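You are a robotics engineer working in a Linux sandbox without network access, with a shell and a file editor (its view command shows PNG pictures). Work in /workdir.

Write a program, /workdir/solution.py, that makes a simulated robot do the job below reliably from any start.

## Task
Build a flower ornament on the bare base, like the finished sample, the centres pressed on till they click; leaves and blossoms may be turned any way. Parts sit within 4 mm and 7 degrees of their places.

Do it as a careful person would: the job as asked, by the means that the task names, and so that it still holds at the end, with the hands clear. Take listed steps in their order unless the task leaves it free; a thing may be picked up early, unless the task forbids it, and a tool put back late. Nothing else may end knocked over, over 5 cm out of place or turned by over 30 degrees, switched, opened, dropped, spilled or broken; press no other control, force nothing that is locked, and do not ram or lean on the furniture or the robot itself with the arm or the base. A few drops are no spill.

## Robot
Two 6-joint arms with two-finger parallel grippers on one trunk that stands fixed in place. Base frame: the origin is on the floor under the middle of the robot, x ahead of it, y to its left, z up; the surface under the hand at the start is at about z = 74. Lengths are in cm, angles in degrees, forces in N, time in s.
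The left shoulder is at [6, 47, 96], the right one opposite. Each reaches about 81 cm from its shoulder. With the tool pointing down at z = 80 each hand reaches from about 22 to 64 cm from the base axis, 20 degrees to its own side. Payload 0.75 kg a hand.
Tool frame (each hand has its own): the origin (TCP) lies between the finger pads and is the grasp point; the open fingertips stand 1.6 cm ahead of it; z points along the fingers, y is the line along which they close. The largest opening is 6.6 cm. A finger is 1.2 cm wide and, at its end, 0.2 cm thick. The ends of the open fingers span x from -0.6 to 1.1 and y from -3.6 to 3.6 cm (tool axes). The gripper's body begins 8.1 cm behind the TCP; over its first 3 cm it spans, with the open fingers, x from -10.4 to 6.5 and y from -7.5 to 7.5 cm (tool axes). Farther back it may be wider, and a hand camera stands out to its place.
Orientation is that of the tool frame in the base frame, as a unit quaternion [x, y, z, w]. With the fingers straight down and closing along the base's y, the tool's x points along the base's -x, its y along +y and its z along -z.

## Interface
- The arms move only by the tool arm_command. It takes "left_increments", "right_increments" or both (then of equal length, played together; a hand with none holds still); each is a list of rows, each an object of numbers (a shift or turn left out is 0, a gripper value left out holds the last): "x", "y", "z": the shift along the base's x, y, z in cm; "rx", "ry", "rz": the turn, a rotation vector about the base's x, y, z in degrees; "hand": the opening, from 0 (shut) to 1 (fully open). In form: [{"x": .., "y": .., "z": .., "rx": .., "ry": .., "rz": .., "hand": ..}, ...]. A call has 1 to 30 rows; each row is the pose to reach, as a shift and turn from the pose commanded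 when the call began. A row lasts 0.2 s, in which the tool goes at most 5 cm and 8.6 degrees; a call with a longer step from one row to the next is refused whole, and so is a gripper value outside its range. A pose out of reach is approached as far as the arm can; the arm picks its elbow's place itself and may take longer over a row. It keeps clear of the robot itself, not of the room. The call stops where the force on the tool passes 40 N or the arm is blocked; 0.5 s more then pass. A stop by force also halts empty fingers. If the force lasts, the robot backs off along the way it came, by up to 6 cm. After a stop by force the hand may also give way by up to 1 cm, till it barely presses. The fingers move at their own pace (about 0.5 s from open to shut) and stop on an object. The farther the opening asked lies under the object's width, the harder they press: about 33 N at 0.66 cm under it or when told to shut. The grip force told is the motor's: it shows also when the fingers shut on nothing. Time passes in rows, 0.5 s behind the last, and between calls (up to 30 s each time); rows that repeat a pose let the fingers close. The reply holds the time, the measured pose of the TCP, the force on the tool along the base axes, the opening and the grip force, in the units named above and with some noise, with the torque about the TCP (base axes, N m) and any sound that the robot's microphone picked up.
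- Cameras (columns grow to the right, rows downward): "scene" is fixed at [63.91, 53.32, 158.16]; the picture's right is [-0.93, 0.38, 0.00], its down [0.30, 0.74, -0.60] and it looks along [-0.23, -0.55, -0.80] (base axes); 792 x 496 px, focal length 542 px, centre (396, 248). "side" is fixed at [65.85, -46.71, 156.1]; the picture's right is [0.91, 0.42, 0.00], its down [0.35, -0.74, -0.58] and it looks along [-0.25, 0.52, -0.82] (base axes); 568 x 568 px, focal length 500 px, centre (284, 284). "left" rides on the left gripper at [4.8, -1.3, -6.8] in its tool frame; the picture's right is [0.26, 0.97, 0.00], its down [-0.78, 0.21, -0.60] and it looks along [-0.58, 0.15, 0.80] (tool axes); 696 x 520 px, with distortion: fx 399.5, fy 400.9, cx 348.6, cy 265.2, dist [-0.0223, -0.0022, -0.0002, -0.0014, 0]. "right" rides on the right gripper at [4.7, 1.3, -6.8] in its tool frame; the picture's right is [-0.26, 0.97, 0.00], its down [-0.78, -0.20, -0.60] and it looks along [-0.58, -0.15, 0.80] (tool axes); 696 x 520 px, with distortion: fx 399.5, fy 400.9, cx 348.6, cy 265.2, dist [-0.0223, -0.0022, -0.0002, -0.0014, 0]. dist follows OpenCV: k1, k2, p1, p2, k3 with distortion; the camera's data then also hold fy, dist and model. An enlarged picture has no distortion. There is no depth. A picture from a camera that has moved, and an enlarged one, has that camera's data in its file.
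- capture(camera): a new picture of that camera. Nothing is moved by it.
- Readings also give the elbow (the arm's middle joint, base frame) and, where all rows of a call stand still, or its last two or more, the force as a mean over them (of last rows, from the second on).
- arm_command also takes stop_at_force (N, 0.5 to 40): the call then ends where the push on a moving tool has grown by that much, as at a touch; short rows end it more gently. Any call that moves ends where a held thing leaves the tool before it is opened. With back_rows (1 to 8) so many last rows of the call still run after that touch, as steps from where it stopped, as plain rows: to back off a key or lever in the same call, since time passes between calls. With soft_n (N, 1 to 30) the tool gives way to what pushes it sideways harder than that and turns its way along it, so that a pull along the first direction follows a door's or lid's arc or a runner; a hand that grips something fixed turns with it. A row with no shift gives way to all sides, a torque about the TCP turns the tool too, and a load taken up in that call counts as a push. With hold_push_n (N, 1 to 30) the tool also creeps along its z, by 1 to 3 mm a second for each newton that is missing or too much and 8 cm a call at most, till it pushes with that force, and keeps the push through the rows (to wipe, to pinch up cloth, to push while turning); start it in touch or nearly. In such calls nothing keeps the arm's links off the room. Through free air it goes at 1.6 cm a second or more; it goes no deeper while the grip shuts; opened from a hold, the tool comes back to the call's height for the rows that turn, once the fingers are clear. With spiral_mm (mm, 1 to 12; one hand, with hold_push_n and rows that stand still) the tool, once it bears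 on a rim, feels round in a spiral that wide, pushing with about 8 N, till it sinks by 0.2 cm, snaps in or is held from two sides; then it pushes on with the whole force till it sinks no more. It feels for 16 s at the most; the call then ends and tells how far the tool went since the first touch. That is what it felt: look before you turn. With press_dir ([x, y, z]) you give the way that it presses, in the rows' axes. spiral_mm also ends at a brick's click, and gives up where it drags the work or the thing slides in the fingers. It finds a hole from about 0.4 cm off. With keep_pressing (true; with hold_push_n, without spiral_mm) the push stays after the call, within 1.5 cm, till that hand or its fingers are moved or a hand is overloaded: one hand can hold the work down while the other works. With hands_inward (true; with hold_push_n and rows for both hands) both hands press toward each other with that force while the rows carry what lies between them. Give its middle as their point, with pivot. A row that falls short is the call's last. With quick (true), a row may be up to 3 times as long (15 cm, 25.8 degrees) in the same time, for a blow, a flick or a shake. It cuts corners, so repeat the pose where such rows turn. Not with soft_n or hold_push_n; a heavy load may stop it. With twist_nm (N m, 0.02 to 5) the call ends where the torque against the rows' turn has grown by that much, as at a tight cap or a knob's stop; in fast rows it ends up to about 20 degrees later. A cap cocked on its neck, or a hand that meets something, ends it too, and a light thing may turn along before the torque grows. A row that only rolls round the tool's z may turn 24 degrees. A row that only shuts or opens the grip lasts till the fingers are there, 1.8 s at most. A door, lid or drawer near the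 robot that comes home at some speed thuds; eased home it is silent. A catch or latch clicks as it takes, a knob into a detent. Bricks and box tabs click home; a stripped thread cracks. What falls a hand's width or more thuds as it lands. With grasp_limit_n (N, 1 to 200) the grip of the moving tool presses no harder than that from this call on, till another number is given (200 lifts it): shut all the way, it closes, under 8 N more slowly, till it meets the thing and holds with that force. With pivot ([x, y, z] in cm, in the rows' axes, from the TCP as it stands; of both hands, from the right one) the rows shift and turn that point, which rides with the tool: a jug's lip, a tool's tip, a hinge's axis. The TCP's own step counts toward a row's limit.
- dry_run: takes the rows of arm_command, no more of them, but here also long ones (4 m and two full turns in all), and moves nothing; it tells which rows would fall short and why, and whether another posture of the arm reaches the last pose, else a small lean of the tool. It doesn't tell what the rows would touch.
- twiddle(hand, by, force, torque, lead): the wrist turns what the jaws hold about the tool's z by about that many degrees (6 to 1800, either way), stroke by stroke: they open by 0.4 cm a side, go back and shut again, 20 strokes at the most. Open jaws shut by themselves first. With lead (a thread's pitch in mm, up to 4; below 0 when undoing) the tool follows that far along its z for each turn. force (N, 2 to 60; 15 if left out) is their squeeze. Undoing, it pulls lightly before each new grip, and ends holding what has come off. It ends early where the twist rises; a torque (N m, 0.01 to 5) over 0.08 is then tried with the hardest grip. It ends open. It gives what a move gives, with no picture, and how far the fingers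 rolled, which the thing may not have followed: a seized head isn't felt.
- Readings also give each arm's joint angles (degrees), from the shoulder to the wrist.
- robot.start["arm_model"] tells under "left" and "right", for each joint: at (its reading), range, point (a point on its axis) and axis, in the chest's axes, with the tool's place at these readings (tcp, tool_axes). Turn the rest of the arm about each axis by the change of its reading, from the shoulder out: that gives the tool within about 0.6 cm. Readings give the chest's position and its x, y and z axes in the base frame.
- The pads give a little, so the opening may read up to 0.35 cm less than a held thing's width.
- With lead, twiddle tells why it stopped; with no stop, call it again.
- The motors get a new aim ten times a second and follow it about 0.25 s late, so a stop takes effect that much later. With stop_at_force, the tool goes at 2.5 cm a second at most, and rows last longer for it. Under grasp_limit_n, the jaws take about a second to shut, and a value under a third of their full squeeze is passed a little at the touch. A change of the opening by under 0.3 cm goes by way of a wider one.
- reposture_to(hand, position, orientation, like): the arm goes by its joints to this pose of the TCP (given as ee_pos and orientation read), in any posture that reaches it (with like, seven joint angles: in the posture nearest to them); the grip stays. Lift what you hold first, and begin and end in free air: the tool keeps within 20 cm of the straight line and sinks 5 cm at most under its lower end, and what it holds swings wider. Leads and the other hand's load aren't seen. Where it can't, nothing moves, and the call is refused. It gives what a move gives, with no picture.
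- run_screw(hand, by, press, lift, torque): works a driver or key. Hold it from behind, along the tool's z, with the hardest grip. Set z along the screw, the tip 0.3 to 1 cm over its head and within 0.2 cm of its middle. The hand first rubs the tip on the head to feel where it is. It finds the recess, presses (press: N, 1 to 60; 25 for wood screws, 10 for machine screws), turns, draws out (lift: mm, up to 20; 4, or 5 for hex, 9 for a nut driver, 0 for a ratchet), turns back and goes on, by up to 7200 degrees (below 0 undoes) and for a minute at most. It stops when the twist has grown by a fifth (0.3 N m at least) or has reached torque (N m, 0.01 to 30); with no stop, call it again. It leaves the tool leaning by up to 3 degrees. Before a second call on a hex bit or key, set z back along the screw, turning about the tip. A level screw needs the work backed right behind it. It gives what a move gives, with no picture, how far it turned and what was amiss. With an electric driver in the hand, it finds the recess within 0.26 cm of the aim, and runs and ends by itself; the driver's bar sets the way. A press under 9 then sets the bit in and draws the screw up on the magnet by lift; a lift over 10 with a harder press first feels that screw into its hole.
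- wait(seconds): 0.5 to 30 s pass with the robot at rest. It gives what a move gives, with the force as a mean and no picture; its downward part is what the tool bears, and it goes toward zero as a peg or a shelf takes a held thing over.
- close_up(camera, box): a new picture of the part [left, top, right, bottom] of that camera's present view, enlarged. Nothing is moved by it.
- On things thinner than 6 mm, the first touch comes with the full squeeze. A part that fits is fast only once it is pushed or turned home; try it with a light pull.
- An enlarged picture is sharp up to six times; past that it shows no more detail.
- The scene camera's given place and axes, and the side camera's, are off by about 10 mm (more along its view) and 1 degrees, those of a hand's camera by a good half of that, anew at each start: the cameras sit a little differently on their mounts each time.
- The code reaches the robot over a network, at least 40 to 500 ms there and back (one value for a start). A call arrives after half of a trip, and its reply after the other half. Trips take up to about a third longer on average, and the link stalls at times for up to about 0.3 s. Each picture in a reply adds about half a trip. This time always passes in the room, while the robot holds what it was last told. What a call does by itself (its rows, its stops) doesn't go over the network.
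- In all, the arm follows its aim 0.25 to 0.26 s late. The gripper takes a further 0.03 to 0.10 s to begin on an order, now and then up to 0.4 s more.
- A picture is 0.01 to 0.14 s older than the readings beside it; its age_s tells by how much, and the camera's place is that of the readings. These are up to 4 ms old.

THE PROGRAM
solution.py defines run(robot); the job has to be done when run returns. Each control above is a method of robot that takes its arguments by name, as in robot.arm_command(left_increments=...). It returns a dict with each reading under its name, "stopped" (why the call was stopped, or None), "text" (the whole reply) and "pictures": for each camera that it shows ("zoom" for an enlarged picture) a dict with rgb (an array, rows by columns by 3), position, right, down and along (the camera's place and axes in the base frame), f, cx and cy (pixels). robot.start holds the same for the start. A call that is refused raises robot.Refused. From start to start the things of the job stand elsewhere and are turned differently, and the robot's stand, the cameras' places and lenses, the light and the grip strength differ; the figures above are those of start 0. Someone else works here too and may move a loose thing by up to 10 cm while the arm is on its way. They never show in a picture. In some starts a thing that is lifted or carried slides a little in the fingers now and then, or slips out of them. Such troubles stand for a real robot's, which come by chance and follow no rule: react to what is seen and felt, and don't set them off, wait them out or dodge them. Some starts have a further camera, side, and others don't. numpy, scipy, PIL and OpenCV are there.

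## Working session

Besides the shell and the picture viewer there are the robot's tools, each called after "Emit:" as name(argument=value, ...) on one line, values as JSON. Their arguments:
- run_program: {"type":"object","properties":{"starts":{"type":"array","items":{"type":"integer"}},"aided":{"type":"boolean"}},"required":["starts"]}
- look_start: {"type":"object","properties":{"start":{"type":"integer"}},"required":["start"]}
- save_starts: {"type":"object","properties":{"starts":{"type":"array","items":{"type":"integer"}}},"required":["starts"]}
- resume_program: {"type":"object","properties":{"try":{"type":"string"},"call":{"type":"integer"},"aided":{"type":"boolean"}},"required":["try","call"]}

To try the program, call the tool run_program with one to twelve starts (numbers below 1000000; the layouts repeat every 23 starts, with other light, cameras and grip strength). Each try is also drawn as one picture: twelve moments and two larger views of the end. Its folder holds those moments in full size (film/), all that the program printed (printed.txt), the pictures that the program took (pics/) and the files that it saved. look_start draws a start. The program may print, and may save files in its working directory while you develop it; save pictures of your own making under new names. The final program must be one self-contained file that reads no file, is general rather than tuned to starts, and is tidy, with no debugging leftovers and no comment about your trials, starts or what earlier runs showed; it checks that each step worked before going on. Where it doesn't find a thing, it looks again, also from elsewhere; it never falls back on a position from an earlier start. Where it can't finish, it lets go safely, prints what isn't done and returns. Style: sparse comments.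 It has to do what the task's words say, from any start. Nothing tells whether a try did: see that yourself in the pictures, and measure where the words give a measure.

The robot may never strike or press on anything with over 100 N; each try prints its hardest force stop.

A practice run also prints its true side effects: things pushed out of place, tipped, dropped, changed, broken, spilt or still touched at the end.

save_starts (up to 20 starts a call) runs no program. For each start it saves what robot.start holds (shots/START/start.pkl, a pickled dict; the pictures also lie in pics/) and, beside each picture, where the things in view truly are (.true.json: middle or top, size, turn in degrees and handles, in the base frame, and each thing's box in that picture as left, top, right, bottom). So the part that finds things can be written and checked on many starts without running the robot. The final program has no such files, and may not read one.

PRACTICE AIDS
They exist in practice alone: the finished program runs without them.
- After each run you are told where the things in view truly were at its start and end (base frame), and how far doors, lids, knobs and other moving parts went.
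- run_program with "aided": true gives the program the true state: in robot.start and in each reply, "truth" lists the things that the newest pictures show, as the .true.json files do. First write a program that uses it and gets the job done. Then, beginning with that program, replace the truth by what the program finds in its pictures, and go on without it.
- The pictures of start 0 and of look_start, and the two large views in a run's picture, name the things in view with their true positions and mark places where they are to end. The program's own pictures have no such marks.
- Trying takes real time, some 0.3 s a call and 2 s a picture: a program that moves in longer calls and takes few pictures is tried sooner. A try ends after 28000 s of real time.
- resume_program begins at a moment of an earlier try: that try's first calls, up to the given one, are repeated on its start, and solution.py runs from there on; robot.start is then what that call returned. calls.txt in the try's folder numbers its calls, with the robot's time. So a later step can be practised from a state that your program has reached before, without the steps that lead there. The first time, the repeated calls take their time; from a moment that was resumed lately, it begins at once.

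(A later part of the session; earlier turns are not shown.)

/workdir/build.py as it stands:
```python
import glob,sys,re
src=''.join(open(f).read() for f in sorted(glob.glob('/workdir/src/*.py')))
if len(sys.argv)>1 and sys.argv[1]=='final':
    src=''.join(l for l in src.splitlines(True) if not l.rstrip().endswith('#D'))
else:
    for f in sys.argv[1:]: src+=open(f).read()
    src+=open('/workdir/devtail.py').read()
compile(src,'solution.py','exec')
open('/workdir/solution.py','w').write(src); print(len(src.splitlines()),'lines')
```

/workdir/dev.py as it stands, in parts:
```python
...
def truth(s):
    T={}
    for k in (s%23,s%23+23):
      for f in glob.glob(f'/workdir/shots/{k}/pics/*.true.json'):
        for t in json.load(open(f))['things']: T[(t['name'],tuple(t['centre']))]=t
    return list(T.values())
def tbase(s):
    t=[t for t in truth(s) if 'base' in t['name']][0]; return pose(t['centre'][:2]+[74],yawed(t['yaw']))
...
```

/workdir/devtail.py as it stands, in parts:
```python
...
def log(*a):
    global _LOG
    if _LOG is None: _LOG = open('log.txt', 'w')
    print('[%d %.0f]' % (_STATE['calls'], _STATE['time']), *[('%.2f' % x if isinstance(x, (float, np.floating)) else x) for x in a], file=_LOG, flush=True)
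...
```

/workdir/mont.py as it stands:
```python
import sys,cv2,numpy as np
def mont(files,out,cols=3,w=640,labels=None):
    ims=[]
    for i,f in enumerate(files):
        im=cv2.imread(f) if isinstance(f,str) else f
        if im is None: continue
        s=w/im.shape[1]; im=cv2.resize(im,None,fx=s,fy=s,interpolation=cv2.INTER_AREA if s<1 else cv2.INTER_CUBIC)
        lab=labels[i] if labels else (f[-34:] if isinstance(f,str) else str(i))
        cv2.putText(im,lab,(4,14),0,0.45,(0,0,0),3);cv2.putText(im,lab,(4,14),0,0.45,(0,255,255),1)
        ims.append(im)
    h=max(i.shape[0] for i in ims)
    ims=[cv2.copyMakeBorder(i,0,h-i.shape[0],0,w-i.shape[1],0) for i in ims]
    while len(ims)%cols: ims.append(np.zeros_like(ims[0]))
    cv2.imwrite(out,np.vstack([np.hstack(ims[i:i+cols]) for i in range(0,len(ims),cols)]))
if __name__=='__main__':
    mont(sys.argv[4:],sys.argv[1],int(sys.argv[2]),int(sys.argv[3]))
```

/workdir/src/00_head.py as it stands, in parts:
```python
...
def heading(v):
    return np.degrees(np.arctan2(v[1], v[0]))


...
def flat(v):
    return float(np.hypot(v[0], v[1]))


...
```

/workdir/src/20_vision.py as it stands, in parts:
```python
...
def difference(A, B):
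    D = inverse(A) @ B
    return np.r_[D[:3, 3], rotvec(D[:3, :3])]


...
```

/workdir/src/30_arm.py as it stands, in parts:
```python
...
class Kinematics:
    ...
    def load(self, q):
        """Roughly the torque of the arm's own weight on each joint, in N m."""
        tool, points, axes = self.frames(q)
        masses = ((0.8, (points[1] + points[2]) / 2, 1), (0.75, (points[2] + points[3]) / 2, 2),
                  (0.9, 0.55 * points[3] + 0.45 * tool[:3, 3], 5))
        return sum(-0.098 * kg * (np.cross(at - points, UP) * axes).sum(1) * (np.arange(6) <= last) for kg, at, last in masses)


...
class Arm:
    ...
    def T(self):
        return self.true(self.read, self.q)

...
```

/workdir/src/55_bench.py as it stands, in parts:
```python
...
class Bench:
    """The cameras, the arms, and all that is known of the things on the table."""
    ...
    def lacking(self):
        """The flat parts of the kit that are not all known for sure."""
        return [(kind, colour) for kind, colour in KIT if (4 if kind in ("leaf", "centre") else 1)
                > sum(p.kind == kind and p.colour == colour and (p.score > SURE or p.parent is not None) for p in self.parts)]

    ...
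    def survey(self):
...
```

View /workdir/v/a.png

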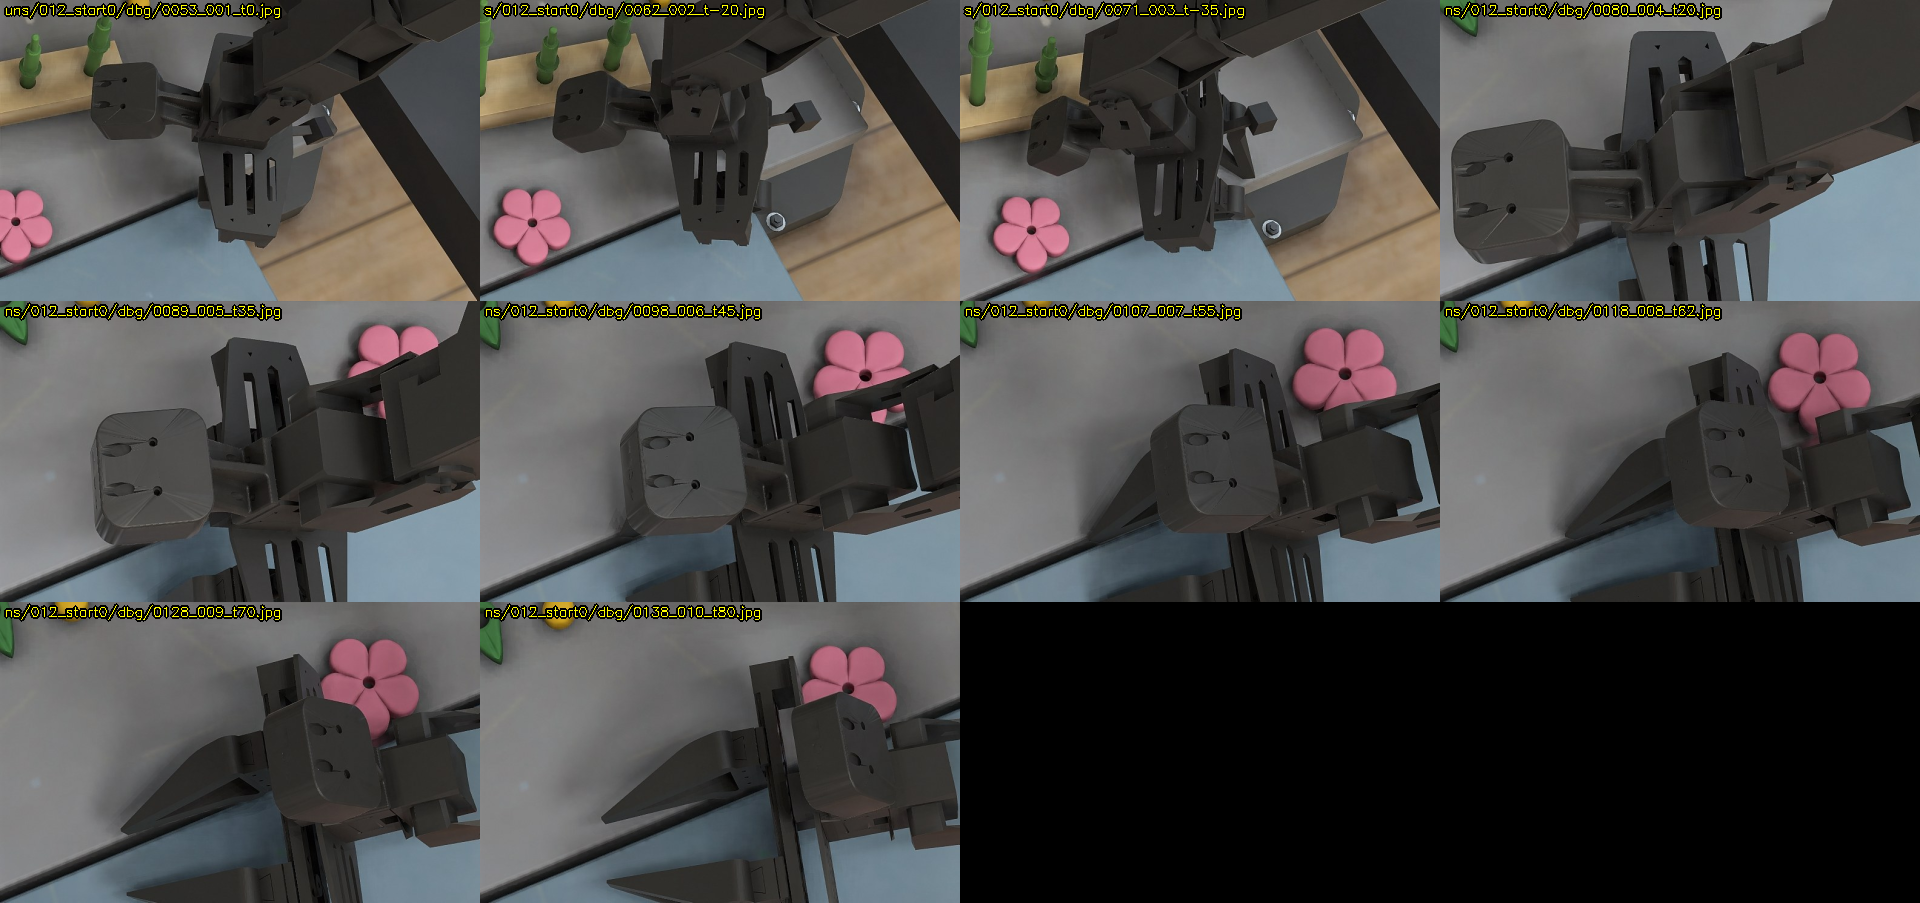

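```bash
cd /workdir; cat > x1.py <<'E'

def run(robot):
    b=Bench(robot); b.survey()
    log('base',b.base.T[:3,3],heading(b.base.T[:3,0]))
    for p in b.parts: log('part',p.kind,p.colour,p.length,p.T[:2,3],heading(p.T[:3,0]),p.score)
    pickle.dump(dict(base=b.base.T,sample=b.sample[0].T if b.sample else None,parts=[(p.kind,p.colour,p.length,p.T,p.score) for p in b.parts],fix=[a.fix for a in b.arms],fixed={k:v.T for k,v in b.fixed.items()}),open('survey.pkl','wb'))
    print(b.lacking(),sum(not p.flat for p in b.parts))
E
python3 build.py x1.py
```

```text
1665 lines
```

Emit:
run_program(starts=[1,2,3,4,5,6,7,8,9,10,11], aided=true)

```text
start 1: the program ran to its end; ended at 100 s after 56 calls; force stops 0; side effects: none; picture: runs/013_start1/film.png
truly, at the start (base frame, cm): bare clay base middle [51.9, 6.6, 76.2], turned -94.0 degrees; short stem middle [33.1, 31.5, 80.7], turned -88.0 degrees; clay leaf pair middle [40.1, 21.8, 74.5], turned 15.0 degrees; pink clay blossom middle [30.3, 20.4, 74.5], turned -94.0 degrees; tallest stem middle [43.9, 31.8, 82.7], turned -88.0 degrees; clay leaf pair middle [37.8, 14.3, 74.5], turned -116.0 degrees; blue clay blossom middle [25.6, 6.0, 74.5], turned -76.0 degrees; shortest stem middle [38.5, 31.7, 79.7], turned -88.0 degrees; clay leaf pair middle [33.4, -7.8, 74.5], turned -112.0 degrees; white clay blossom middle [59.5, -16.1, 74.5], turned 72.0 degrees; tall stem middle [49.3, 32.0, 81.7], turned -88.0 degrees; clay leaf pair middle [64.3, 9.7, 74.5], turned -168.0 degrees; purple clay blossom middle [44.9, -17.9, 74.5], turned 169.0 degrees; red heart bead middle [27.4, -5.0, 74.6], turned -4.0 degrees; orange heart bead middle [35.6, 4.3, 74.6], turned -26.0 degrees; flower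 centre middle [37.4, 39.2, 74.7], turned 164.0 degrees
truly, at the end (base frame, cm): bare clay base middle [51.9, 6.6, 76.2], turned -94.0 degrees; short stem middle [33.1, 31.5, 80.7], turned -88.0 degrees; clay leaf pair middle [40.1, 21.8, 74.5], turned 15.0 degrees; pink clay blossom middle [30.3, 20.4, 74.5], turned -94.0 degrees; tallest stem middle [43.9, 31.8, 82.7], turned -88.0 degrees; clay leaf pair middle [37.8, 14.3, 74.5], turned -116.0 degrees; blue clay blossom middle [25.6, 6.0, 74.5], turned -76.0 degrees; shortest stem middle [38.5, 31.7, 79.7], turned -88.0 degrees; clay leaf pair middle [33.4, -7.8, 74.5], turned -112.0 degrees; white clay blossom middle [59.5, -16.1, 74.5], turned 72.0 degrees; tall stem middle [49.3, 32.0, 81.7], turned -88.0 degrees; clay leaf pair middle [64.3, 9.7, 74.5], turned -168.0 degrees; purple clay blossom middle [44.9, -17.9, 74.5], turned 169.0 degrees; red heart bead middle [27.4, -5.0, 74.6], turned -4.0 degrees; orange heart bead middle [35.6, 4.3, 74.6], turned -26.0 degrees; flower centre middle [37.4, 39.2, 74.7], turned 164.0 degrees
[('blossom', 'white'), ('centre', 'yellow')] 4

start 2: the program ran to its end; ended at 84 s after 55 calls; force stops 0; side effects: none; picture: runs/013_start2/film.png
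truly, at the start (base frame, cm): bare clay base middle [44.8, -6.3, 76.2], turned -90.0 degrees; short stem middle [29.3, 15.7, 80.7], turned -93.0 degrees; clay leaf pair middle [65.8, 15.2, 74.5], turned -147.0 degrees; pink clay blossom middle [57.0, 4.9, 74.5], turned -82.0 degrees; tallest stem middle [40.1, 15.1, 82.7], turned -93.0 degrees; clay leaf pair middle [30.8, -5.5, 74.5], turned 79.0 degrees; blue clay blossom middle [25.1, 4.9, 74.5], turned -80.0 degrees; shortest stem middle [34.7, 15.4, 79.7], turned -93.0 degrees; clay leaf pair middle [58.1, -5.9, 74.5], turned 72.0 degrees; white clay blossom middle [59.9, -21.4, 74.5], turned 26.0 degrees; tall stem middle [45.5, 14.8, 81.7], turned -93.0 degrees; clay leaf pair middle [34.7, -16.4, 74.5], turned 48.0 degrees; purple clay blossom middle [40.1, -28.7, 74.5], turned -26.0 degrees; red heart bead middle [53.0, -31.0, 74.6], turned -19.0 degrees; orange heart bead middle [28.1, -21.0, 74.6], turned -94.0 degrees; flower centre middle [51.7, 19.8, 74.7], turned -142.0 degrees
truly, at the end (base frame, cm): bare clay base middle [44.8, -6.3, 76.2], turned -90.0 degrees; short stem middle [29.3, 15.7, 80.7], turned -93.0 degrees; clay leaf pair middle [65.8, 15.2, 74.5], turned -147.0 degrees; pink clay blossom middle [57.0, 4.9, 74.5], turned -82.0 degrees; tallest stem middle [40.1, 15.1, 82.7], turned -93.0 degrees; clay leaf pair middle [30.8, -5.5, 74.5], turned 79.0 degrees; blue clay blossom middle [25.1, 4.9, 74.5], turned -80.0 degrees; shortest stem middle [34.7, 15.4, 79.7], turned -93.0 degrees; clay leaf pair middle [58.1, -5.9, 74.5], turned 72.0 degrees; white clay blossom middle [59.9, -21.4, 74.5], turned 26.0 degrees; tall stem middle [45.5, 14.8, 81.7], turned -93.0 degrees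; clay leaf pair middle [34.7, -16.4, 74.5], turned 48.0 degrees; purple clay blossom middle [40.1, -28.7, 74.5], turned -26.0 degrees; red heart bead middle [53.0, -31.0, 74.6], turned -19.0 degrees; orange heart bead middle [28.1, -21.0, 74.6], turned -94.0 degrees; flower centre middle [51.7, 19.8, 74.7], turned -142.0 degrees
[] 4

start 3: the program ran to its end; ended at 89 s after 58 calls; force stops 0; side effects: none; picture: runs/013_start3/film.png
truly, at the start (base frame, cm): bare clay base middle [56.2, -5.1, 76.2], turned -114.0 degrees; short stem middle [30.8, 13.9, 80.7], turned -91.0 degrees; clay leaf pair middle [34.9, 22.0, 74.5], turned 63.0 degrees; pink clay blossom middle [25.7, 22.8, 74.5], turned 70.0 degrees; tallest stem middle [41.6, 13.7, 82.7], turned -91.0 degrees; clay leaf pair middle [27.0, -15.1, 74.5], turned -21.0 degrees; blue clay blossom middle [23.0, 0.1, 74.5], turned 16.0 degrees; shortest stem middle [36.2, 13.8, 79.7], turned -91.0 degrees; clay leaf pair middle [32.4, -4.0, 74.5], turned 108.0 degrees; white clay blossom middle [68.3, -25.9, 74.5], turned -27.0 degrees; tall stem middle [47.0, 13.6, 81.7], turned -91.0 degrees; clay leaf pair middle [32.6, -23.2, 74.5], turned -40.0 degrees; purple clay blossom middle [54.9, -27.4, 74.5], turned 164.0 degrees; red heart bead middle [44.3, -25.9, 74.6], turned -82.0 degrees; orange heart bead middle [40.3, -9.3, 74.6], turned 73.0 degrees; flower centre middle [19.7, 10.0, 74.7], turned -83.0 degrees
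truly, at the end (base frame, cm): bare clay base middle [56.2, -5.1, 76.2], turned -114.0 degrees; short stem middle [30.8, 13.9, 80.7], turned -91.0 degrees; clay leaf pair middle [34.9, 22.0, 74.5], turned 63.0 degrees; pink clay blossom middle [25.7, 22.8, 74.5], turned 70.0 degrees; tallest stem middle [41.6, 13.7, 82.7], turned -91.0 degrees; clay leaf pair middle [27.0, -15.1, 74.5], turned -21.0 degrees; blue clay blossom middle [23.0, 0.1, 74.5], turned 16.0 degrees; shortest stem middle [36.2, 13.8, 79.7], turned -91.0 degrees; clay leaf pair middle [32.4, -4.0, 74.5], turned 108.0 degrees; white clay blossom middle [68.3, -25.9, 74.5], turned -27.0 degrees; tall stem middle [47.0, 13.6, 81.7], turned -91.0 degrees; clay leaf pair middle [32.6, -23.2, 74.5], turned -40.0 degrees; purple clay blossom middle [54.9, -27.4, 74.5], turned 164.0 degrees; red heart bead middle [44.3, -25.9, 74.6], turned -82.0 degrees; orange heart bead middle [40.3, -9.3, 74.6], turned 73.0 degrees; flower centre middle [19.7, 10.0, 74.7], turned -83.0 degrees
[('centre', 'yellow')] 4

start 4: the program ran to its end; ended at 98 s after 58 calls; force stops 0; side effects: none; picture: runs/013_start4/film.png
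truly, at the start (base frame, cm): bare clay base middle [50.5, -0.2, 76.2], turned -89.0 degrees; short stem middle [35.4, 18.8, 80.7], turned -93.0 degrees; clay leaf pair middle [35.6, 12.2, 74.5], turned 4.0 degrees; pink clay blossom middle [47.6, 25.7, 74.5], turned 89.0 degrees; tallest stem middle [46.2, 18.2, 82.7], turned -93.0 degrees; clay leaf pair middle [54.1, -24.8, 74.5], turned -124.0 degrees; blue clay blossom middle [36.4, -14.3, 74.5], turned -171.0 degrees; shortest stem middle [40.8, 18.5, 79.7], turned -93.0 degrees; clay leaf pair middle [37.9, -2.5, 74.5], turned 158.0 degrees; white clay blossom middle [65.8, -7.2, 74.5], turned 8.0 degrees; tall stem middle [51.6, 17.9, 81.7], turned -93.0 degrees; clay leaf pair middle [68.7, -22.8, 74.5], turned -3.0 degrees; purple clay blossom middle [46.4, -25.4, 74.5], turned -2.0 degrees; red heart bead middle [27.7, -13.2, 74.6], turned -127.0 degrees; orange heart bead middle [27.6, -3.2, 74.6], turned -172.0 degrees; flower centre middle [57.8, 22.3, 74.7], turned -102.0 degrees
truly, at the end (base frame, cm): bare clay base middle [50.5, -0.2, 76.2], turned -89.0 degrees; short stem middle [35.4, 18.8, 80.7], turned -93.0 degrees; clay leaf pair middle [35.6, 12.2, 74.5], turned 4.0 degrees; pink clay blossom middle [47.6, 25.7, 74.5], turned 89.0 degrees; tallest stem middle [46.2, 18.2, 82.7], turned -93.0 degrees; clay leaf pair middle [54.1, -24.8, 74.5], turned -124.0 degrees; blue clay blossom middle [36.4, -14.3, 74.5], turned -171.0 degrees; shortest stem middle [40.8, 18.5, 79.7], turned -93.0 degrees; clay leaf pair middle [37.9, -2.5, 74.5], turned 158.0 degrees; white clay blossom middle [65.8, -7.2, 74.5], turned 8.0 degrees; tall stem middle [51.6, 17.9, 81.7], turned -93.0 degrees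; clay leaf pair middle [68.7, -22.8, 74.5], turned -3.0 degrees; purple clay blossom middle [46.4, -25.4, 74.5], turned -2.0 degrees; red heart bead middle [27.7, -13.2, 74.6], turned -127.0 degrees; orange heart bead middle [27.6, -3.2, 74.6], turned -172.0 degrees; flower centre middle [57.8, 22.3, 74.7], turned -102.0 degrees
[('blossom', 'white')] 4

start 5: the program ran to its end; ended at 86 s after 48 calls; force stops 0; side effects: none; picture: runs/013_start5/film.png
truly, at the start (base frame, cm): bare clay base middle [50.8, -9.0, 76.2], turned -89.0 degrees; short stem middle [37.0, 12.3, 80.7], turned -87.0 degrees; clay leaf pair middle [65.9, 10.8, 74.5], turned -86.0 degrees; pink clay blossom middle [30.7, 0.3, 74.5], turned -101.0 degrees; tallest stem middle [47.8, 12.9, 82.7], turned -87.0 degrees; clay leaf pair middle [39.2, 4.1, 74.5], turned -144.0 degrees; blue clay blossom middle [30.8, -12.2, 74.5], turned -38.0 degrees; shortest stem middle [42.4, 12.6, 79.7], turned -87.0 degrees; clay leaf pair middle [39.7, -15.9, 74.5], turned 26.0 degrees; white clay blossom middle [59.6, -30.7, 74.5], turned 111.0 degrees; tall stem middle [53.2, 13.2, 81.7], turned -87.0 degrees; clay leaf pair middle [40.2, -30.8, 74.5], turned -86.0 degrees; purple clay blossom middle [33.2, -24.6, 74.5], turned 129.0 degrees; red heart bead middle [50.6, -32.1, 74.6], turned -163.0 degrees; orange heart bead middle [63.6, -5.5, 74.6], turned -82.0 degrees; flower centre middle [60.1, 15.9, 74.7], turned -117.0 degrees
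truly, at the end (base frame, cm): bare clay base middle [50.8, -9.0, 76.2], turned -89.0 degrees; short stem middle [37.0, 12.3, 80.7], turned -87.0 degrees; clay leaf pair middle [65.9, 10.8, 74.5], turned -86.0 degrees; pink clay blossom middle [30.7, 0.3, 74.5], turned -101.0 degrees; tallest stem middle [47.8, 12.9, 82.7], turned -87.0 degrees; clay leaf pair middle [39.2, 4.1, 74.5], turned -144.0 degrees; blue clay blossom middle [30.8, -12.2, 74.5], turned -38.0 degrees; shortest stem middle [42.4, 12.6, 79.7], turned -87.0 degrees; clay leaf pair middle [39.7, -15.9, 74.5], turned 26.0 degrees; white clay blossom middle [59.6, -30.7, 74.5], turned 111.0 degrees; tall stem middle [53.2, 13.2, 81.7], turned -87.0 degrees; clay leaf pair middle [40.2, -30.8, 74.5], turned -86.0 degrees; purple clay blossom middle [33.2, -24.6, 74.5], turned 129.0 degrees; red heart bead middle [50.6, -32.1, 74.6], turned -163.0 degrees; orange heart bead middle [63.6, -5.5, 74.6], turned -82.0 degrees; flower centre middle [60.1, 15.9, 74.7], turned -117.0 degrees
[] 4

start 6: the program ran to its end; ended at 106 s after 58 calls; force stops 0; side effects: none; picture: runs/013_start6/film.png
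truly, at the start (base frame, cm): bare clay base middle [46.4, -5.8, 76.2], turned -91.0 degrees; short stem middle [42.9, 14.1, 80.7], turned -91.0 degrees; clay leaf pair middle [46.8, 20.4, 74.5], turned 160.0 degrees; pink clay blossom middle [33.9, -1.1, 74.5], turned -76.0 degrees; tallest stem middle [53.7, 14.0, 82.7], turned -91.0 degrees; clay leaf pair middle [31.6, 16.0, 74.5], turned -166.0 degrees; blue clay blossom middle [37.7, -27.8, 74.5], turned 18.0 degrees; shortest stem middle [48.3, 14.0, 79.7], turned -91.0 degrees; clay leaf pair middle [23.5, 4.7, 74.5], turned 105.0 degrees; white clay blossom middle [58.6, -14.6, 74.5], turned 26.0 degrees; tall stem middle [59.1, 13.9, 81.7], turned -91.0 degrees; clay leaf pair middle [33.4, -16.0, 74.5], turned -147.0 degrees; purple clay blossom middle [50.9, -24.7, 74.5], turned 94.0 degrees; red heart bead middle [58.8, -26.1, 74.6], turned -7.0 degrees; orange heart bead middle [57.3, -5.5, 74.6], turned 145.0 degrees; flower centre middle [18.9, 1.4, 74.7], turned 0.0 degrees
truly, at the end (base frame, cm): bare clay base middle [46.4, -5.8, 76.2], turned -91.0 degrees; short stem middle [42.9, 14.1, 80.7], turned -91.0 degrees; clay leaf pair middle [46.8, 20.4, 74.5], turned 160.0 degrees; pink clay blossom middle [33.9, -1.1, 74.5], turned -76.0 degrees; tallest stem middle [53.7, 14.0, 82.7], turned -91.0 degrees; clay leaf pair middle [31.6, 16.0, 74.5], turned -166.0 degrees; blue clay blossom middle [37.7, -27.8, 74.5], turned 18.0 degrees; shortest stem middle [48.3, 14.0, 79.7], turned -91.0 degrees; clay leaf pair middle [23.5, 4.7, 74.5], turned 105.0 degrees; white clay blossom middle [58.6, -14.6, 74.5], turned 26.0 degrees; tall stem middle [59.1, 13.9, 81.7], turned -91.0 degrees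; clay leaf pair middle [33.4, -16.0, 74.5], turned -147.0 degrees; purple clay blossom middle [50.9, -24.7, 74.5], turned 94.0 degrees; red heart bead middle [58.8, -26.1, 74.6], turned -7.0 degrees; orange heart bead middle [57.3, -5.5, 74.6], turned 145.0 degrees; flower centre middle [18.9, 1.4, 74.7], turned 0.0 degrees
[('blossom', 'white')] 4

start 7: the program ran to its end; ended at 85 s after 49 calls; force stops 0; side effects: none; picture: runs/013_start7/film.png
truly, at the start (base frame, cm): bare clay base middle [52.6, -12.4, 76.2], turned -89.0 degrees; short stem middle [34.9, 10.2, 80.7], turned -93.0 degrees; clay leaf pair middle [63.0, -6.0, 74.5], turned 114.0 degrees; pink clay blossom middle [41.3, -0.1, 74.5], turned -30.0 degrees; tallest stem middle [45.7, 9.7, 82.7], turned -93.0 degrees; clay leaf pair middle [32.0, -6.5, 74.5], turned -140.0 degrees; blue clay blossom middle [31.0, -28.1, 74.5], turned -83.0 degrees; shortest stem middle [40.3, 10.0, 79.7], turned -93.0 degrees; clay leaf pair middle [45.6, 17.2, 74.5], turned 71.0 degrees; white clay blossom middle [67.9, -20.5, 74.5], turned 136.0 degrees; tall stem middle [51.1, 9.4, 81.7], turned -93.0 degrees; clay leaf pair middle [40.6, -12.2, 74.5], turned 108.0 degrees; purple clay blossom middle [41.6, -24.3, 74.5], turned 170.0 degrees; red heart bead middle [45.1, -37.2, 74.6], turned 60.0 degrees; orange heart bead middle [32.9, -18.5, 74.6], turned -73.0 degrees; flower centre middle [63.7, 11.1, 74.7], turned 10.0 degrees
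truly, at the end (base frame, cm): bare clay base middle [52.6, -12.4, 76.2], turned -89.0 degrees; short stem middle [34.9, 10.2, 80.7], turned -93.0 degrees; clay leaf pair middle [63.0, -6.0, 74.5], turned 114.0 degrees; pink clay blossom middle [41.3, -0.1, 74.5], turned -30.0 degrees; tallest stem middle [45.7, 9.7, 82.7], turned -93.0 degrees; clay leaf pair middle [32.0, -6.5, 74.5], turned -140.0 degrees; blue clay blossom middle [31.0, -28.1, 74.5], turned -83.0 degrees; shortest stem middle [40.3, 10.0, 79.7], turned -93.0 degrees; clay leaf pair middle [45.6, 17.2, 74.5], turned 71.0 degrees; white clay blossom middle [67.9, -20.5, 74.5], turned 136.0 degrees; tall stem middle [51.1, 9.4, 81.7], turned -93.0 degrees; clay leaf pair middle [40.6, -12.2, 74.5], turned 108.0 degrees; purple clay blossom middle [41.6, -24.3, 74.5], turned 170.0 degrees; red heart bead middle [45.1, -37.2, 74.6], turned 60.0 degrees; orange heart bead middle [32.9, -18.5, 74.6], turned -73.0 degrees; flower centre middle [63.7, 11.1, 74.7], turned 10.0 degrees
[] 4

start 8: the program ran to its end; ended at 96 s after 49 calls; force stops 0; side effects: none; picture: runs/013_start8/film.png
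truly, at the start (base frame, cm): bare clay base middle [46.3, -5.5, 76.2], turned -90.0 degrees; short stem middle [30.8, 12.7, 80.7], turned -88.0 degrees; clay leaf pair middle [35.0, 0.5, 74.5], turned 166.0 degrees; pink clay blossom middle [22.0, 9.2, 74.5], turned -116.0 degrees; tallest stem middle [41.6, 13.1, 82.7], turned -88.0 degrees; clay leaf pair middle [21.0, -15.1, 74.5], turned -154.0 degrees; blue clay blossom middle [26.0, 0.2, 74.5], turned -85.0 degrees; shortest stem middle [36.2, 12.9, 79.7], turned -88.0 degrees; clay leaf pair middle [49.1, -25.1, 74.5], turned 102.0 degrees; white clay blossom middle [68.8, -20.1, 74.5], turned -62.0 degrees; tall stem middle [47.0, 13.3, 81.7], turned -88.0 degrees; clay leaf pair middle [59.6, 12.1, 74.5], turned 128.0 degrees; purple clay blossom middle [57.7, -2.1, 74.5], turned -92.0 degrees; red heart bead middle [60.4, -22.7, 74.6], turned 116.0 degrees; orange heart bead middle [32.6, -11.3, 74.6], turned -72.0 degrees; flower centre middle [30.0, 23.4, 74.7], turned -49.0 degrees
truly, at the end (base frame, cm): bare clay base middle [46.3, -5.5, 76.2], turned -90.0 degrees; short stem middle [30.8, 12.7, 80.7], turned -88.0 degrees; clay leaf pair middle [35.0, 0.5, 74.5], turned 166.0 degrees; pink clay blossom middle [22.0, 9.2, 74.5], turned -116.0 degrees; tallest stem middle [41.6, 13.1, 82.7], turned -88.0 degrees; clay leaf pair middle [21.0, -15.1, 74.5], turned -154.0 degrees; blue clay blossom middle [26.0, 0.2, 74.5], turned -85.0 degrees; shortest stem middle [36.2, 12.9, 79.7], turned -88.0 degrees; clay leaf pair middle [49.1, -25.1, 74.5], turned 102.0 degrees; white clay blossom middle [68.8, -20.1, 74.5], turned -62.0 degrees; tall stem middle [47.0, 13.3, 81.7], turned -88.0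 degrees; clay leaf pair middle [59.6, 12.1, 74.5], turned 128.0 degrees; purple clay blossom middle [57.7, -2.1, 74.5], turned -92.0 degrees; red heart bead middle [60.4, -22.7, 74.6], turned 116.0 degrees; orange heart bead middle [32.6, -11.3, 74.6], turned -72.0 degrees; flower centre middle [30.0, 23.4, 74.7], turned -49.0 degrees
[] 4

start 9: the program ran to its end; ended at 85 s after 47 calls; force stops 0; side effects: none; picture: runs/013_start9/film.png
truly, at the start (base frame, cm): bare clay base middle [48.5, -5.2, 76.2], turned -91.0 degrees; short stem middle [29.7, 14.2, 80.7], turned -90.0 degrees; clay leaf pair middle [36.6, -0.6, 74.5], turned 179.0 degrees; pink clay blossom middle [20.3, 6.8, 74.5], turned -103.0 degrees; tallest stem middle [40.5, 14.2, 82.7], turned -90.0 degrees; clay leaf pair middle [45.3, -27.5, 74.5], turned 63.0 degrees; blue clay blossom middle [26.7, -15.8, 74.5], turned -97.0 degrees; shortest stem middle [35.1, 14.2, 79.7], turned -90.0 degrees; clay leaf pair middle [27.5, -5.0, 74.5], turned -3.0 degrees; white clay blossom middle [35.5, -30.5, 74.5], turned -85.0 degrees; tall stem middle [45.9, 14.2, 81.7], turned -90.0 degrees; clay leaf pair middle [34.6, 25.6, 74.5], turned 129.0 degrees; purple clay blossom middle [59.8, -20.2, 74.5], turned 58.0 degrees; red heart bead middle [37.7, -7.6, 74.6], turned -5.0 degrees; orange heart bead middle [28.9, 2.8, 74.6], turned 102.0 degrees; flower centre middle [54.7, 20.5, 74.7], turned 100.0 degrees
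truly, at the end (base frame, cm): bare clay base middle [48.5, -5.2, 76.2], turned -91.0 degrees; short stem middle [29.7, 14.2, 80.7], turned -90.0 degrees; clay leaf pair middle [36.6, -0.6, 74.5], turned 179.0 degrees; pink clay blossom middle [20.3, 6.8, 74.5], turned -103.0 degrees; tallest stem middle [40.5, 14.2, 82.7], turned -90.0 degrees; clay leaf pair middle [45.3, -27.5, 74.5], turned 63.0 degrees; blue clay blossom middle [26.7, -15.8, 74.5], turned -97.0 degrees; shortest stem middle [35.1, 14.2, 79.7], turned -90.0 degrees; clay leaf pair middle [27.5, -5.0, 74.5], turned -3.0 degrees; white clay blossom middle [35.5, -30.5, 74.5], turned -85.0 degrees; tall stem middle [45.9, 14.2, 81.7], turned -90.0 degrees; clay leaf pair middle [34.6, 25.6, 74.5], turned 129.0 degrees; purple clay blossom middle [59.8, -20.2, 74.5], turned 58.0 degrees; red heart bead middle [37.7, -7.6, 74.6], turned -5.0 degrees; orange heart bead middle [28.9, 2.8, 74.6], turned 102.0 degrees; flower centre middle [54.7, 20.5, 74.7], turned 100.0 degrees
[] 4

start 10: the program ran to its end; ended at 89 s after 56 calls; force stops 0; side effects: none; picture: runs/013_start10/film.png
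truly, at the start (base frame, cm): bare clay base middle [47.6, 5.0, 76.2], turned -90.0 degrees; short stem middle [29.7, 24.2, 80.7], turned -90.0 degrees; clay leaf pair middle [62.3, 20.9, 74.5], turned 152.0 degrees; pink clay blossom middle [21.9, 10.6, 74.5], turned -164.0 degrees; tallest stem middle [40.5, 24.2, 82.7], turned -90.0 degrees; clay leaf pair middle [32.5, 9.2, 74.5], turned -62.0 degrees; blue clay blossom middle [34.8, -2.6, 74.5], turned 167.0 degrees; shortest stem middle [35.1, 24.2, 79.7], turned -90.0 degrees; clay leaf pair middle [61.3, 5.7, 74.5], turned -86.0 degrees; white clay blossom middle [59.8, -10.8, 74.5], turned -115.0 degrees; tall stem middle [45.9, 24.2, 81.7], turned -90.0 degrees; clay leaf pair middle [25.9, -9.3, 74.5], turned 41.0 degrees; purple clay blossom middle [46.6, -15.6, 74.5], turned -32.0 degrees; red heart bead middle [28.3, -19.2, 74.6], turned 172.0 degrees; orange heart bead middle [38.3, -22.4, 74.6], turned 71.0 degrees; flower centre middle [62.3, 32.6, 74.7], turned 11.0 degrees
truly, at the end (base frame, cm): bare clay base middle [47.6, 5.0, 76.2], turned -90.0 degrees; short stem middle [29.7, 24.2, 80.7], turned -90.0 degrees; clay leaf pair middle [62.3, 20.9, 74.5], turned 152.0 degrees; pink clay blossom middle [21.9, 10.6, 74.5], turned -164.0 degrees; tallest stem middle [40.5, 24.2, 82.7], turned -90.0 degrees; clay leaf pair middle [32.5, 9.2, 74.5], turned -62.0 degrees; blue clay blossom middle [34.8, -2.6, 74.5], turned 167.0 degrees; shortest stem middle [35.1, 24.2, 79.7], turned -90.0 degrees; clay leaf pair middle [61.3, 5.7, 74.5], turned -86.0 degrees; white clay blossom middle [59.8, -10.8, 74.5], turned -115.0 degrees; tall stem middle [45.9, 24.2, 81.7], turned -90.0 degrees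; clay leaf pair middle [25.9, -9.3, 74.5], turned 41.0 degrees; purple clay blossom middle [46.6, -15.6, 74.5], turned -32.0 degrees; red heart bead middle [28.3, -19.2, 74.6], turned 172.0 degrees; orange heart bead middle [38.3, -22.4, 74.6], turned 71.0 degrees; flower centre middle [62.3, 32.6, 74.7], turned 11.0 degrees
[('blossom', 'white')] 4

start 11: the program ran to its end; ended at 90 s after 58 calls; force stops 0; side effects: none; picture: runs/013_start11/film.png
truly, at the start (base frame, cm): bare clay base middle [56.7, -6.4, 76.2], turned -87.0 degrees; short stem middle [37.1, 16.5, 80.7], turned -96.0 degrees; clay leaf pair middle [68.7, 12.5, 74.5], turned -104.0 degrees; pink clay blossom middle [36.7, 3.4, 74.5], turned -85.0 degrees; tallest stem middle [47.9, 15.5, 82.7], turned -96.0 degrees; clay leaf pair middle [45.8, 0.7, 74.5], turned 8.0 degrees; blue clay blossom middle [33.5, -5.1, 74.5], turned -57.0 degrees; shortest stem middle [42.5, 16.0, 79.7], turned -96.0 degrees; clay leaf pair middle [42.4, -4.9, 74.5], turned -2.0 degrees; white clay blossom middle [44.8, -11.7, 74.5], turned 137.0 degrees; tall stem middle [53.3, 14.9, 81.7], turned -96.0 degrees; clay leaf pair middle [35.1, -23.8, 74.5], turned 105.0 degrees; purple clay blossom middle [73.1, -26.6, 74.5], turned 12.0 degrees; red heart bead middle [56.0, -30.1, 74.6], turned 89.0 degrees; orange heart bead middle [45.9, -21.2, 74.6], turned 91.0 degrees; flower centre middle [44.7, 23.7, 74.7], turned 87.0 degrees
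truly, at the end (base frame, cm): bare clay base middle [56.7, -6.4, 76.2], turned -87.0 degrees; short stem middle [37.1, 16.5, 80.7], turned -96.0 degrees; clay leaf pair middle [68.7, 12.5, 74.5], turned -104.0 degrees; pink clay blossom middle [36.7, 3.4, 74.5], turned -85.0 degrees; tallest stem middle [47.9, 15.5, 82.7], turned -96.0 degrees; clay leaf pair middle [45.8, 0.7, 74.5], turned 8.0 degrees; blue clay blossom middle [33.5, -5.1, 74.5], turned -57.0 degrees; shortest stem middle [42.5, 16.0, 79.7], turned -96.0 degrees; clay leaf pair middle [42.4, -4.9, 74.5], turned -2.0 degrees; white clay blossom middle [44.8, -11.7, 74.5], turned 137.0 degrees; tall stem middle [53.3, 14.9, 81.7], turned -96.0 degrees; clay leaf pair middle [35.1, -23.8, 74.5], turned 105.0 degrees; purple clay blossom middle [73.1, -26.6, 74.5], turned 12.0 degrees; red heart bead middle [56.0, -30.1, 74.6], turned 89.0 degrees; orange heart bead middle [45.9, -21.2, 74.6], turned 91.0 degrees; flower centre middle [44.7, 23.7, 74.7], turned 87.0 degrees
[('blossom', 'white')] 4
```

```bash
cd /workdir; cat > t4.py <<'E'
from dev import *
for d in sorted(glob.glob('runs/013_*'),key=lambda d:int(d.split('start')[1])):
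    s=int(d.split('start')[1]); R=pickle.load(open(d+'/survey.pkl','rb')); T=truth(s); B=tbase(s)
    e=difference(B,R['base']); out=[]; worst=0
    for k,c,l,P,sc in R['parts']:
        m=[t for t in T if k in t['name'] and (k not in('heart','blossom') or c in t['name'])]
        dd=min([flat(np.array(t['centre'])-P[:3,3]) for t in m],default=99)
        if dd>2 or sc<0.8: out.append('%s%s(%.0f,%.0f)%.2f%s'%(k[0],c[0],P[0,3],P[1,3],sc,'' if dd>2 else '*'))
        else: worst=max(worst,dd)
    L=open(d+'/log.txt').read()
    print(s,'base',(e*[1,1,1,57,57,57])[[0,1,5]],'worst %.1f'%worst,'sample',R['sample'] is not None,' '.join(out),'reg',min(float(l.split()[3]) for l in L.splitlines() if 'register' in l),L.splitlines()[-1])
E
python3 t4.py; grep "spot blossom white" runs/013_start{1,4,6,10,11}/log.txt | awk '$NF>0.45' | cut -c1-120 | head -30
```

```text
1 base [ 0.22 -0.12  0.16] worst 0.5 sample True cy(22,18)1.00 cy(68,23)0.58 cy(49,39)0.78 cy(58,-24)0.76 cy(58,-29)0.78 reg 0.72 [56 74] cpu 39.38
2 base [-0.14  0.16  0.57] worst 0.7 sample True cy(32,9)1.00 cy(52,15)1.00 cy(21,11)0.92 reg 0.7 [55 68] cpu 30.57
3 base [-0.61 -0.55  1.4 ] worst 1.3 sample True cy(54,18)1.00 cy(55,24)1.00 cy(42,21)0.94 cy(54,-42)0.51 cy(19,10)0.67* reg 0.84 [58 71] cpu 33.56
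4 base [ 0.46  0.08 -0.02] worst 0.6 sample True cy(33,8)1.00 cy(39,24)1.00 cy(58,-34)0.53 cy(23,19)1.00 bw(66,-8)0.74* reg 0.65 [58 75] cpu 35.15
5 base [ 0.5   0.03 -0.46] worst 0.7 sample True cy(51,20)1.00 hr(67,35)0.52 cy(40,18)0.87 cy(25,13)0.95 reg 0.83 [48 67] cpu 36.44
6 base [ 0.14  0.31 -0.08] worst 0.5 sample True ho(67,-41)0.54 cy(37,11)1.00 cy(56,8)0.95 cy(57,2)0.92 hr(48,-44)0.54 bw(59,-15)0.77* reg 0.73 [58 78] cpu 38.98
7 base [-0.08  0.16  0.38] worst 0.7 sample True cy(57,6)0.96 cy(59,19)0.98 cy(27,5)1.00 reg 0.58 [49 71] cpu 30.93
8 base [-0.66 -0.02  0.98] worst 1.3 sample True cy(46,21)0.95 cy(60,21)1.00 ho(67,-39)0.54 cy(54,-37)0.53 cy(20,22)1.00 reg 0.51 [49 78] cpu 34.84
9 base [ 0.61 -0.2  -0.87] worst 1.0 sample True cy(59,1)0.89 cy(43,20)0.98 cy(31,19)0.96 reg 0.85 [47 70] cpu 31.69
10 base [ 0.89  0.53 -0.55] worst 1.4 sample True cy(35,31)1.00 cy(57,26)0.91 cy(56,21)0.99 bw(60,-12)0.74* reg 0.84 [56 70] cpu 31.67
11 base [ 0.48  0.16 -0.69] worst 0.9 sample True bw(45,-12)0.68* ho(76,-41)0.53 cy(64,20)1.00 cy(57,22)1.00 cy(27,21)0.86 reg 0.81 [58 74] cpu 33.76
runs/013_start4/log.txt:[46 75]   spot blossom white [65.58 -7.66] 8.97 7.65 0.61
runs/013_start4/log.txt:[46 75]   spot blossom white [65.62 -7.7 ] 7.43 7.29 0.55
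runs/013_start4/log.txt:[46 75]   spot blossom white [65.61 -7.59] 8.67 6.85 0.48
runs/013_start4/log.txt:[46 75]   spot blossom white [41.85 27.31] 28.87 7.51 0.46
runs/013_start4/log.txt:[46 75]   spot blossom white [65.44 -7.87] 9.19 10.75 0.68
runs/013_start4/log.txt:[50 75]   spot blossom white [65.66 -8.07] 8.58 14.64 0.74
runs/013_start4/log.txt:[51 75]   spot blossom white [65.67 -8.08] 8.53 16.28 0.72
runs/013_start6/log.txt:[46 78]   spot blossom white [ 58.57 -14.76] 26.54 7.87 0.56
runs/013_start6/log.txt:[46 78]   spot blossom white [ 58.51 -14.66] 25.72 8.23 0.56
runs/013_start6/log.txt:[46 78]   spot blossom white [ 58.55 -14.79] 26.53 6.76 0.51
runs/013_start6/log.txt:[46 78]   spot blossom white [ 58.6  -15.06] 28.82 6.84 0.53
runs/013_start6/log.txt:[46 78]   spot blossom white [ 58.6  -14.88] 26.68 9.65 0.68
runs/013_start6/log.txt:[46 78]   spot blossom white [ 58.64 -14.93] 26.15 10.76 0.65
runs/013_start6/log.txt:[47 78]   spot blossom white [ 58.61 -14.9 ] 26.83 12.49 0.77
runs/013_start6/log.txt:[51 78]   spot blossom white [ 58.55 -14.93] 26.49 17.43 0.77
runs/013_start10/log.txt:[44 70]   spot blossom white [ 60.04 -11.74] 27.73 6.95 0.51
runs/013_start10/log.txt:[44 70]   spot blossom white [ 59.94 -11.77] 27.60 7.62 0.58
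runs/013_start10/log.txt:[44 70]   spot blossom white [ 59.94 -11.67] 27.24 7.99 0.59
runs/013_start10/log.txt:[44 70]   spot blossom white [ 60.14 -11.81] 27.49 10.24 0.71
runs/013_start10/log.txt:[44 70]   spot blossom white [ 60.19 -11.82] 26.90 11.25 0.70
runs/013_start10/log.txt:[48 70]   spot blossom white [ 60.15 -11.79] 27.79 14.11 0.74
runs/013_start10/log.txt:[49 70]   spot blossom white [ 60.15 -11.8 ] 27.74 15.11 0.74
runs/013_start11/log.txt:[46 74]   spot blossom white [ 45.07 -12.17] -7.79 9.59 0.68
runs/013_start11/log.txt:[46 74]   spot blossom white [ 45.15 -12.31] -7.13 9.02 0.52
runs/013_start11/log.txt:[46 74]   spot blossom white [ 45.05 -12.21] -7.06 8.37 0.59
runs/013_start11/log.txt:[46 74]   spot blossom white [ 44.94 -12.16] -7.41 14.97 0.57
runs/013_start11/log.txt:[46 74]   spot blossom white [ 44.95 -12.12] -7.72 12.76 0.68
runs/013_start11/log.txt:[47 74]   spot blossom white [ 45.14 -11.99] -7.56 18.68 0.67
runs/013_start11/log.txt:[50 74]   spot blossom white [ 45.14 -12.01] -7.83 17.58 0.63
```

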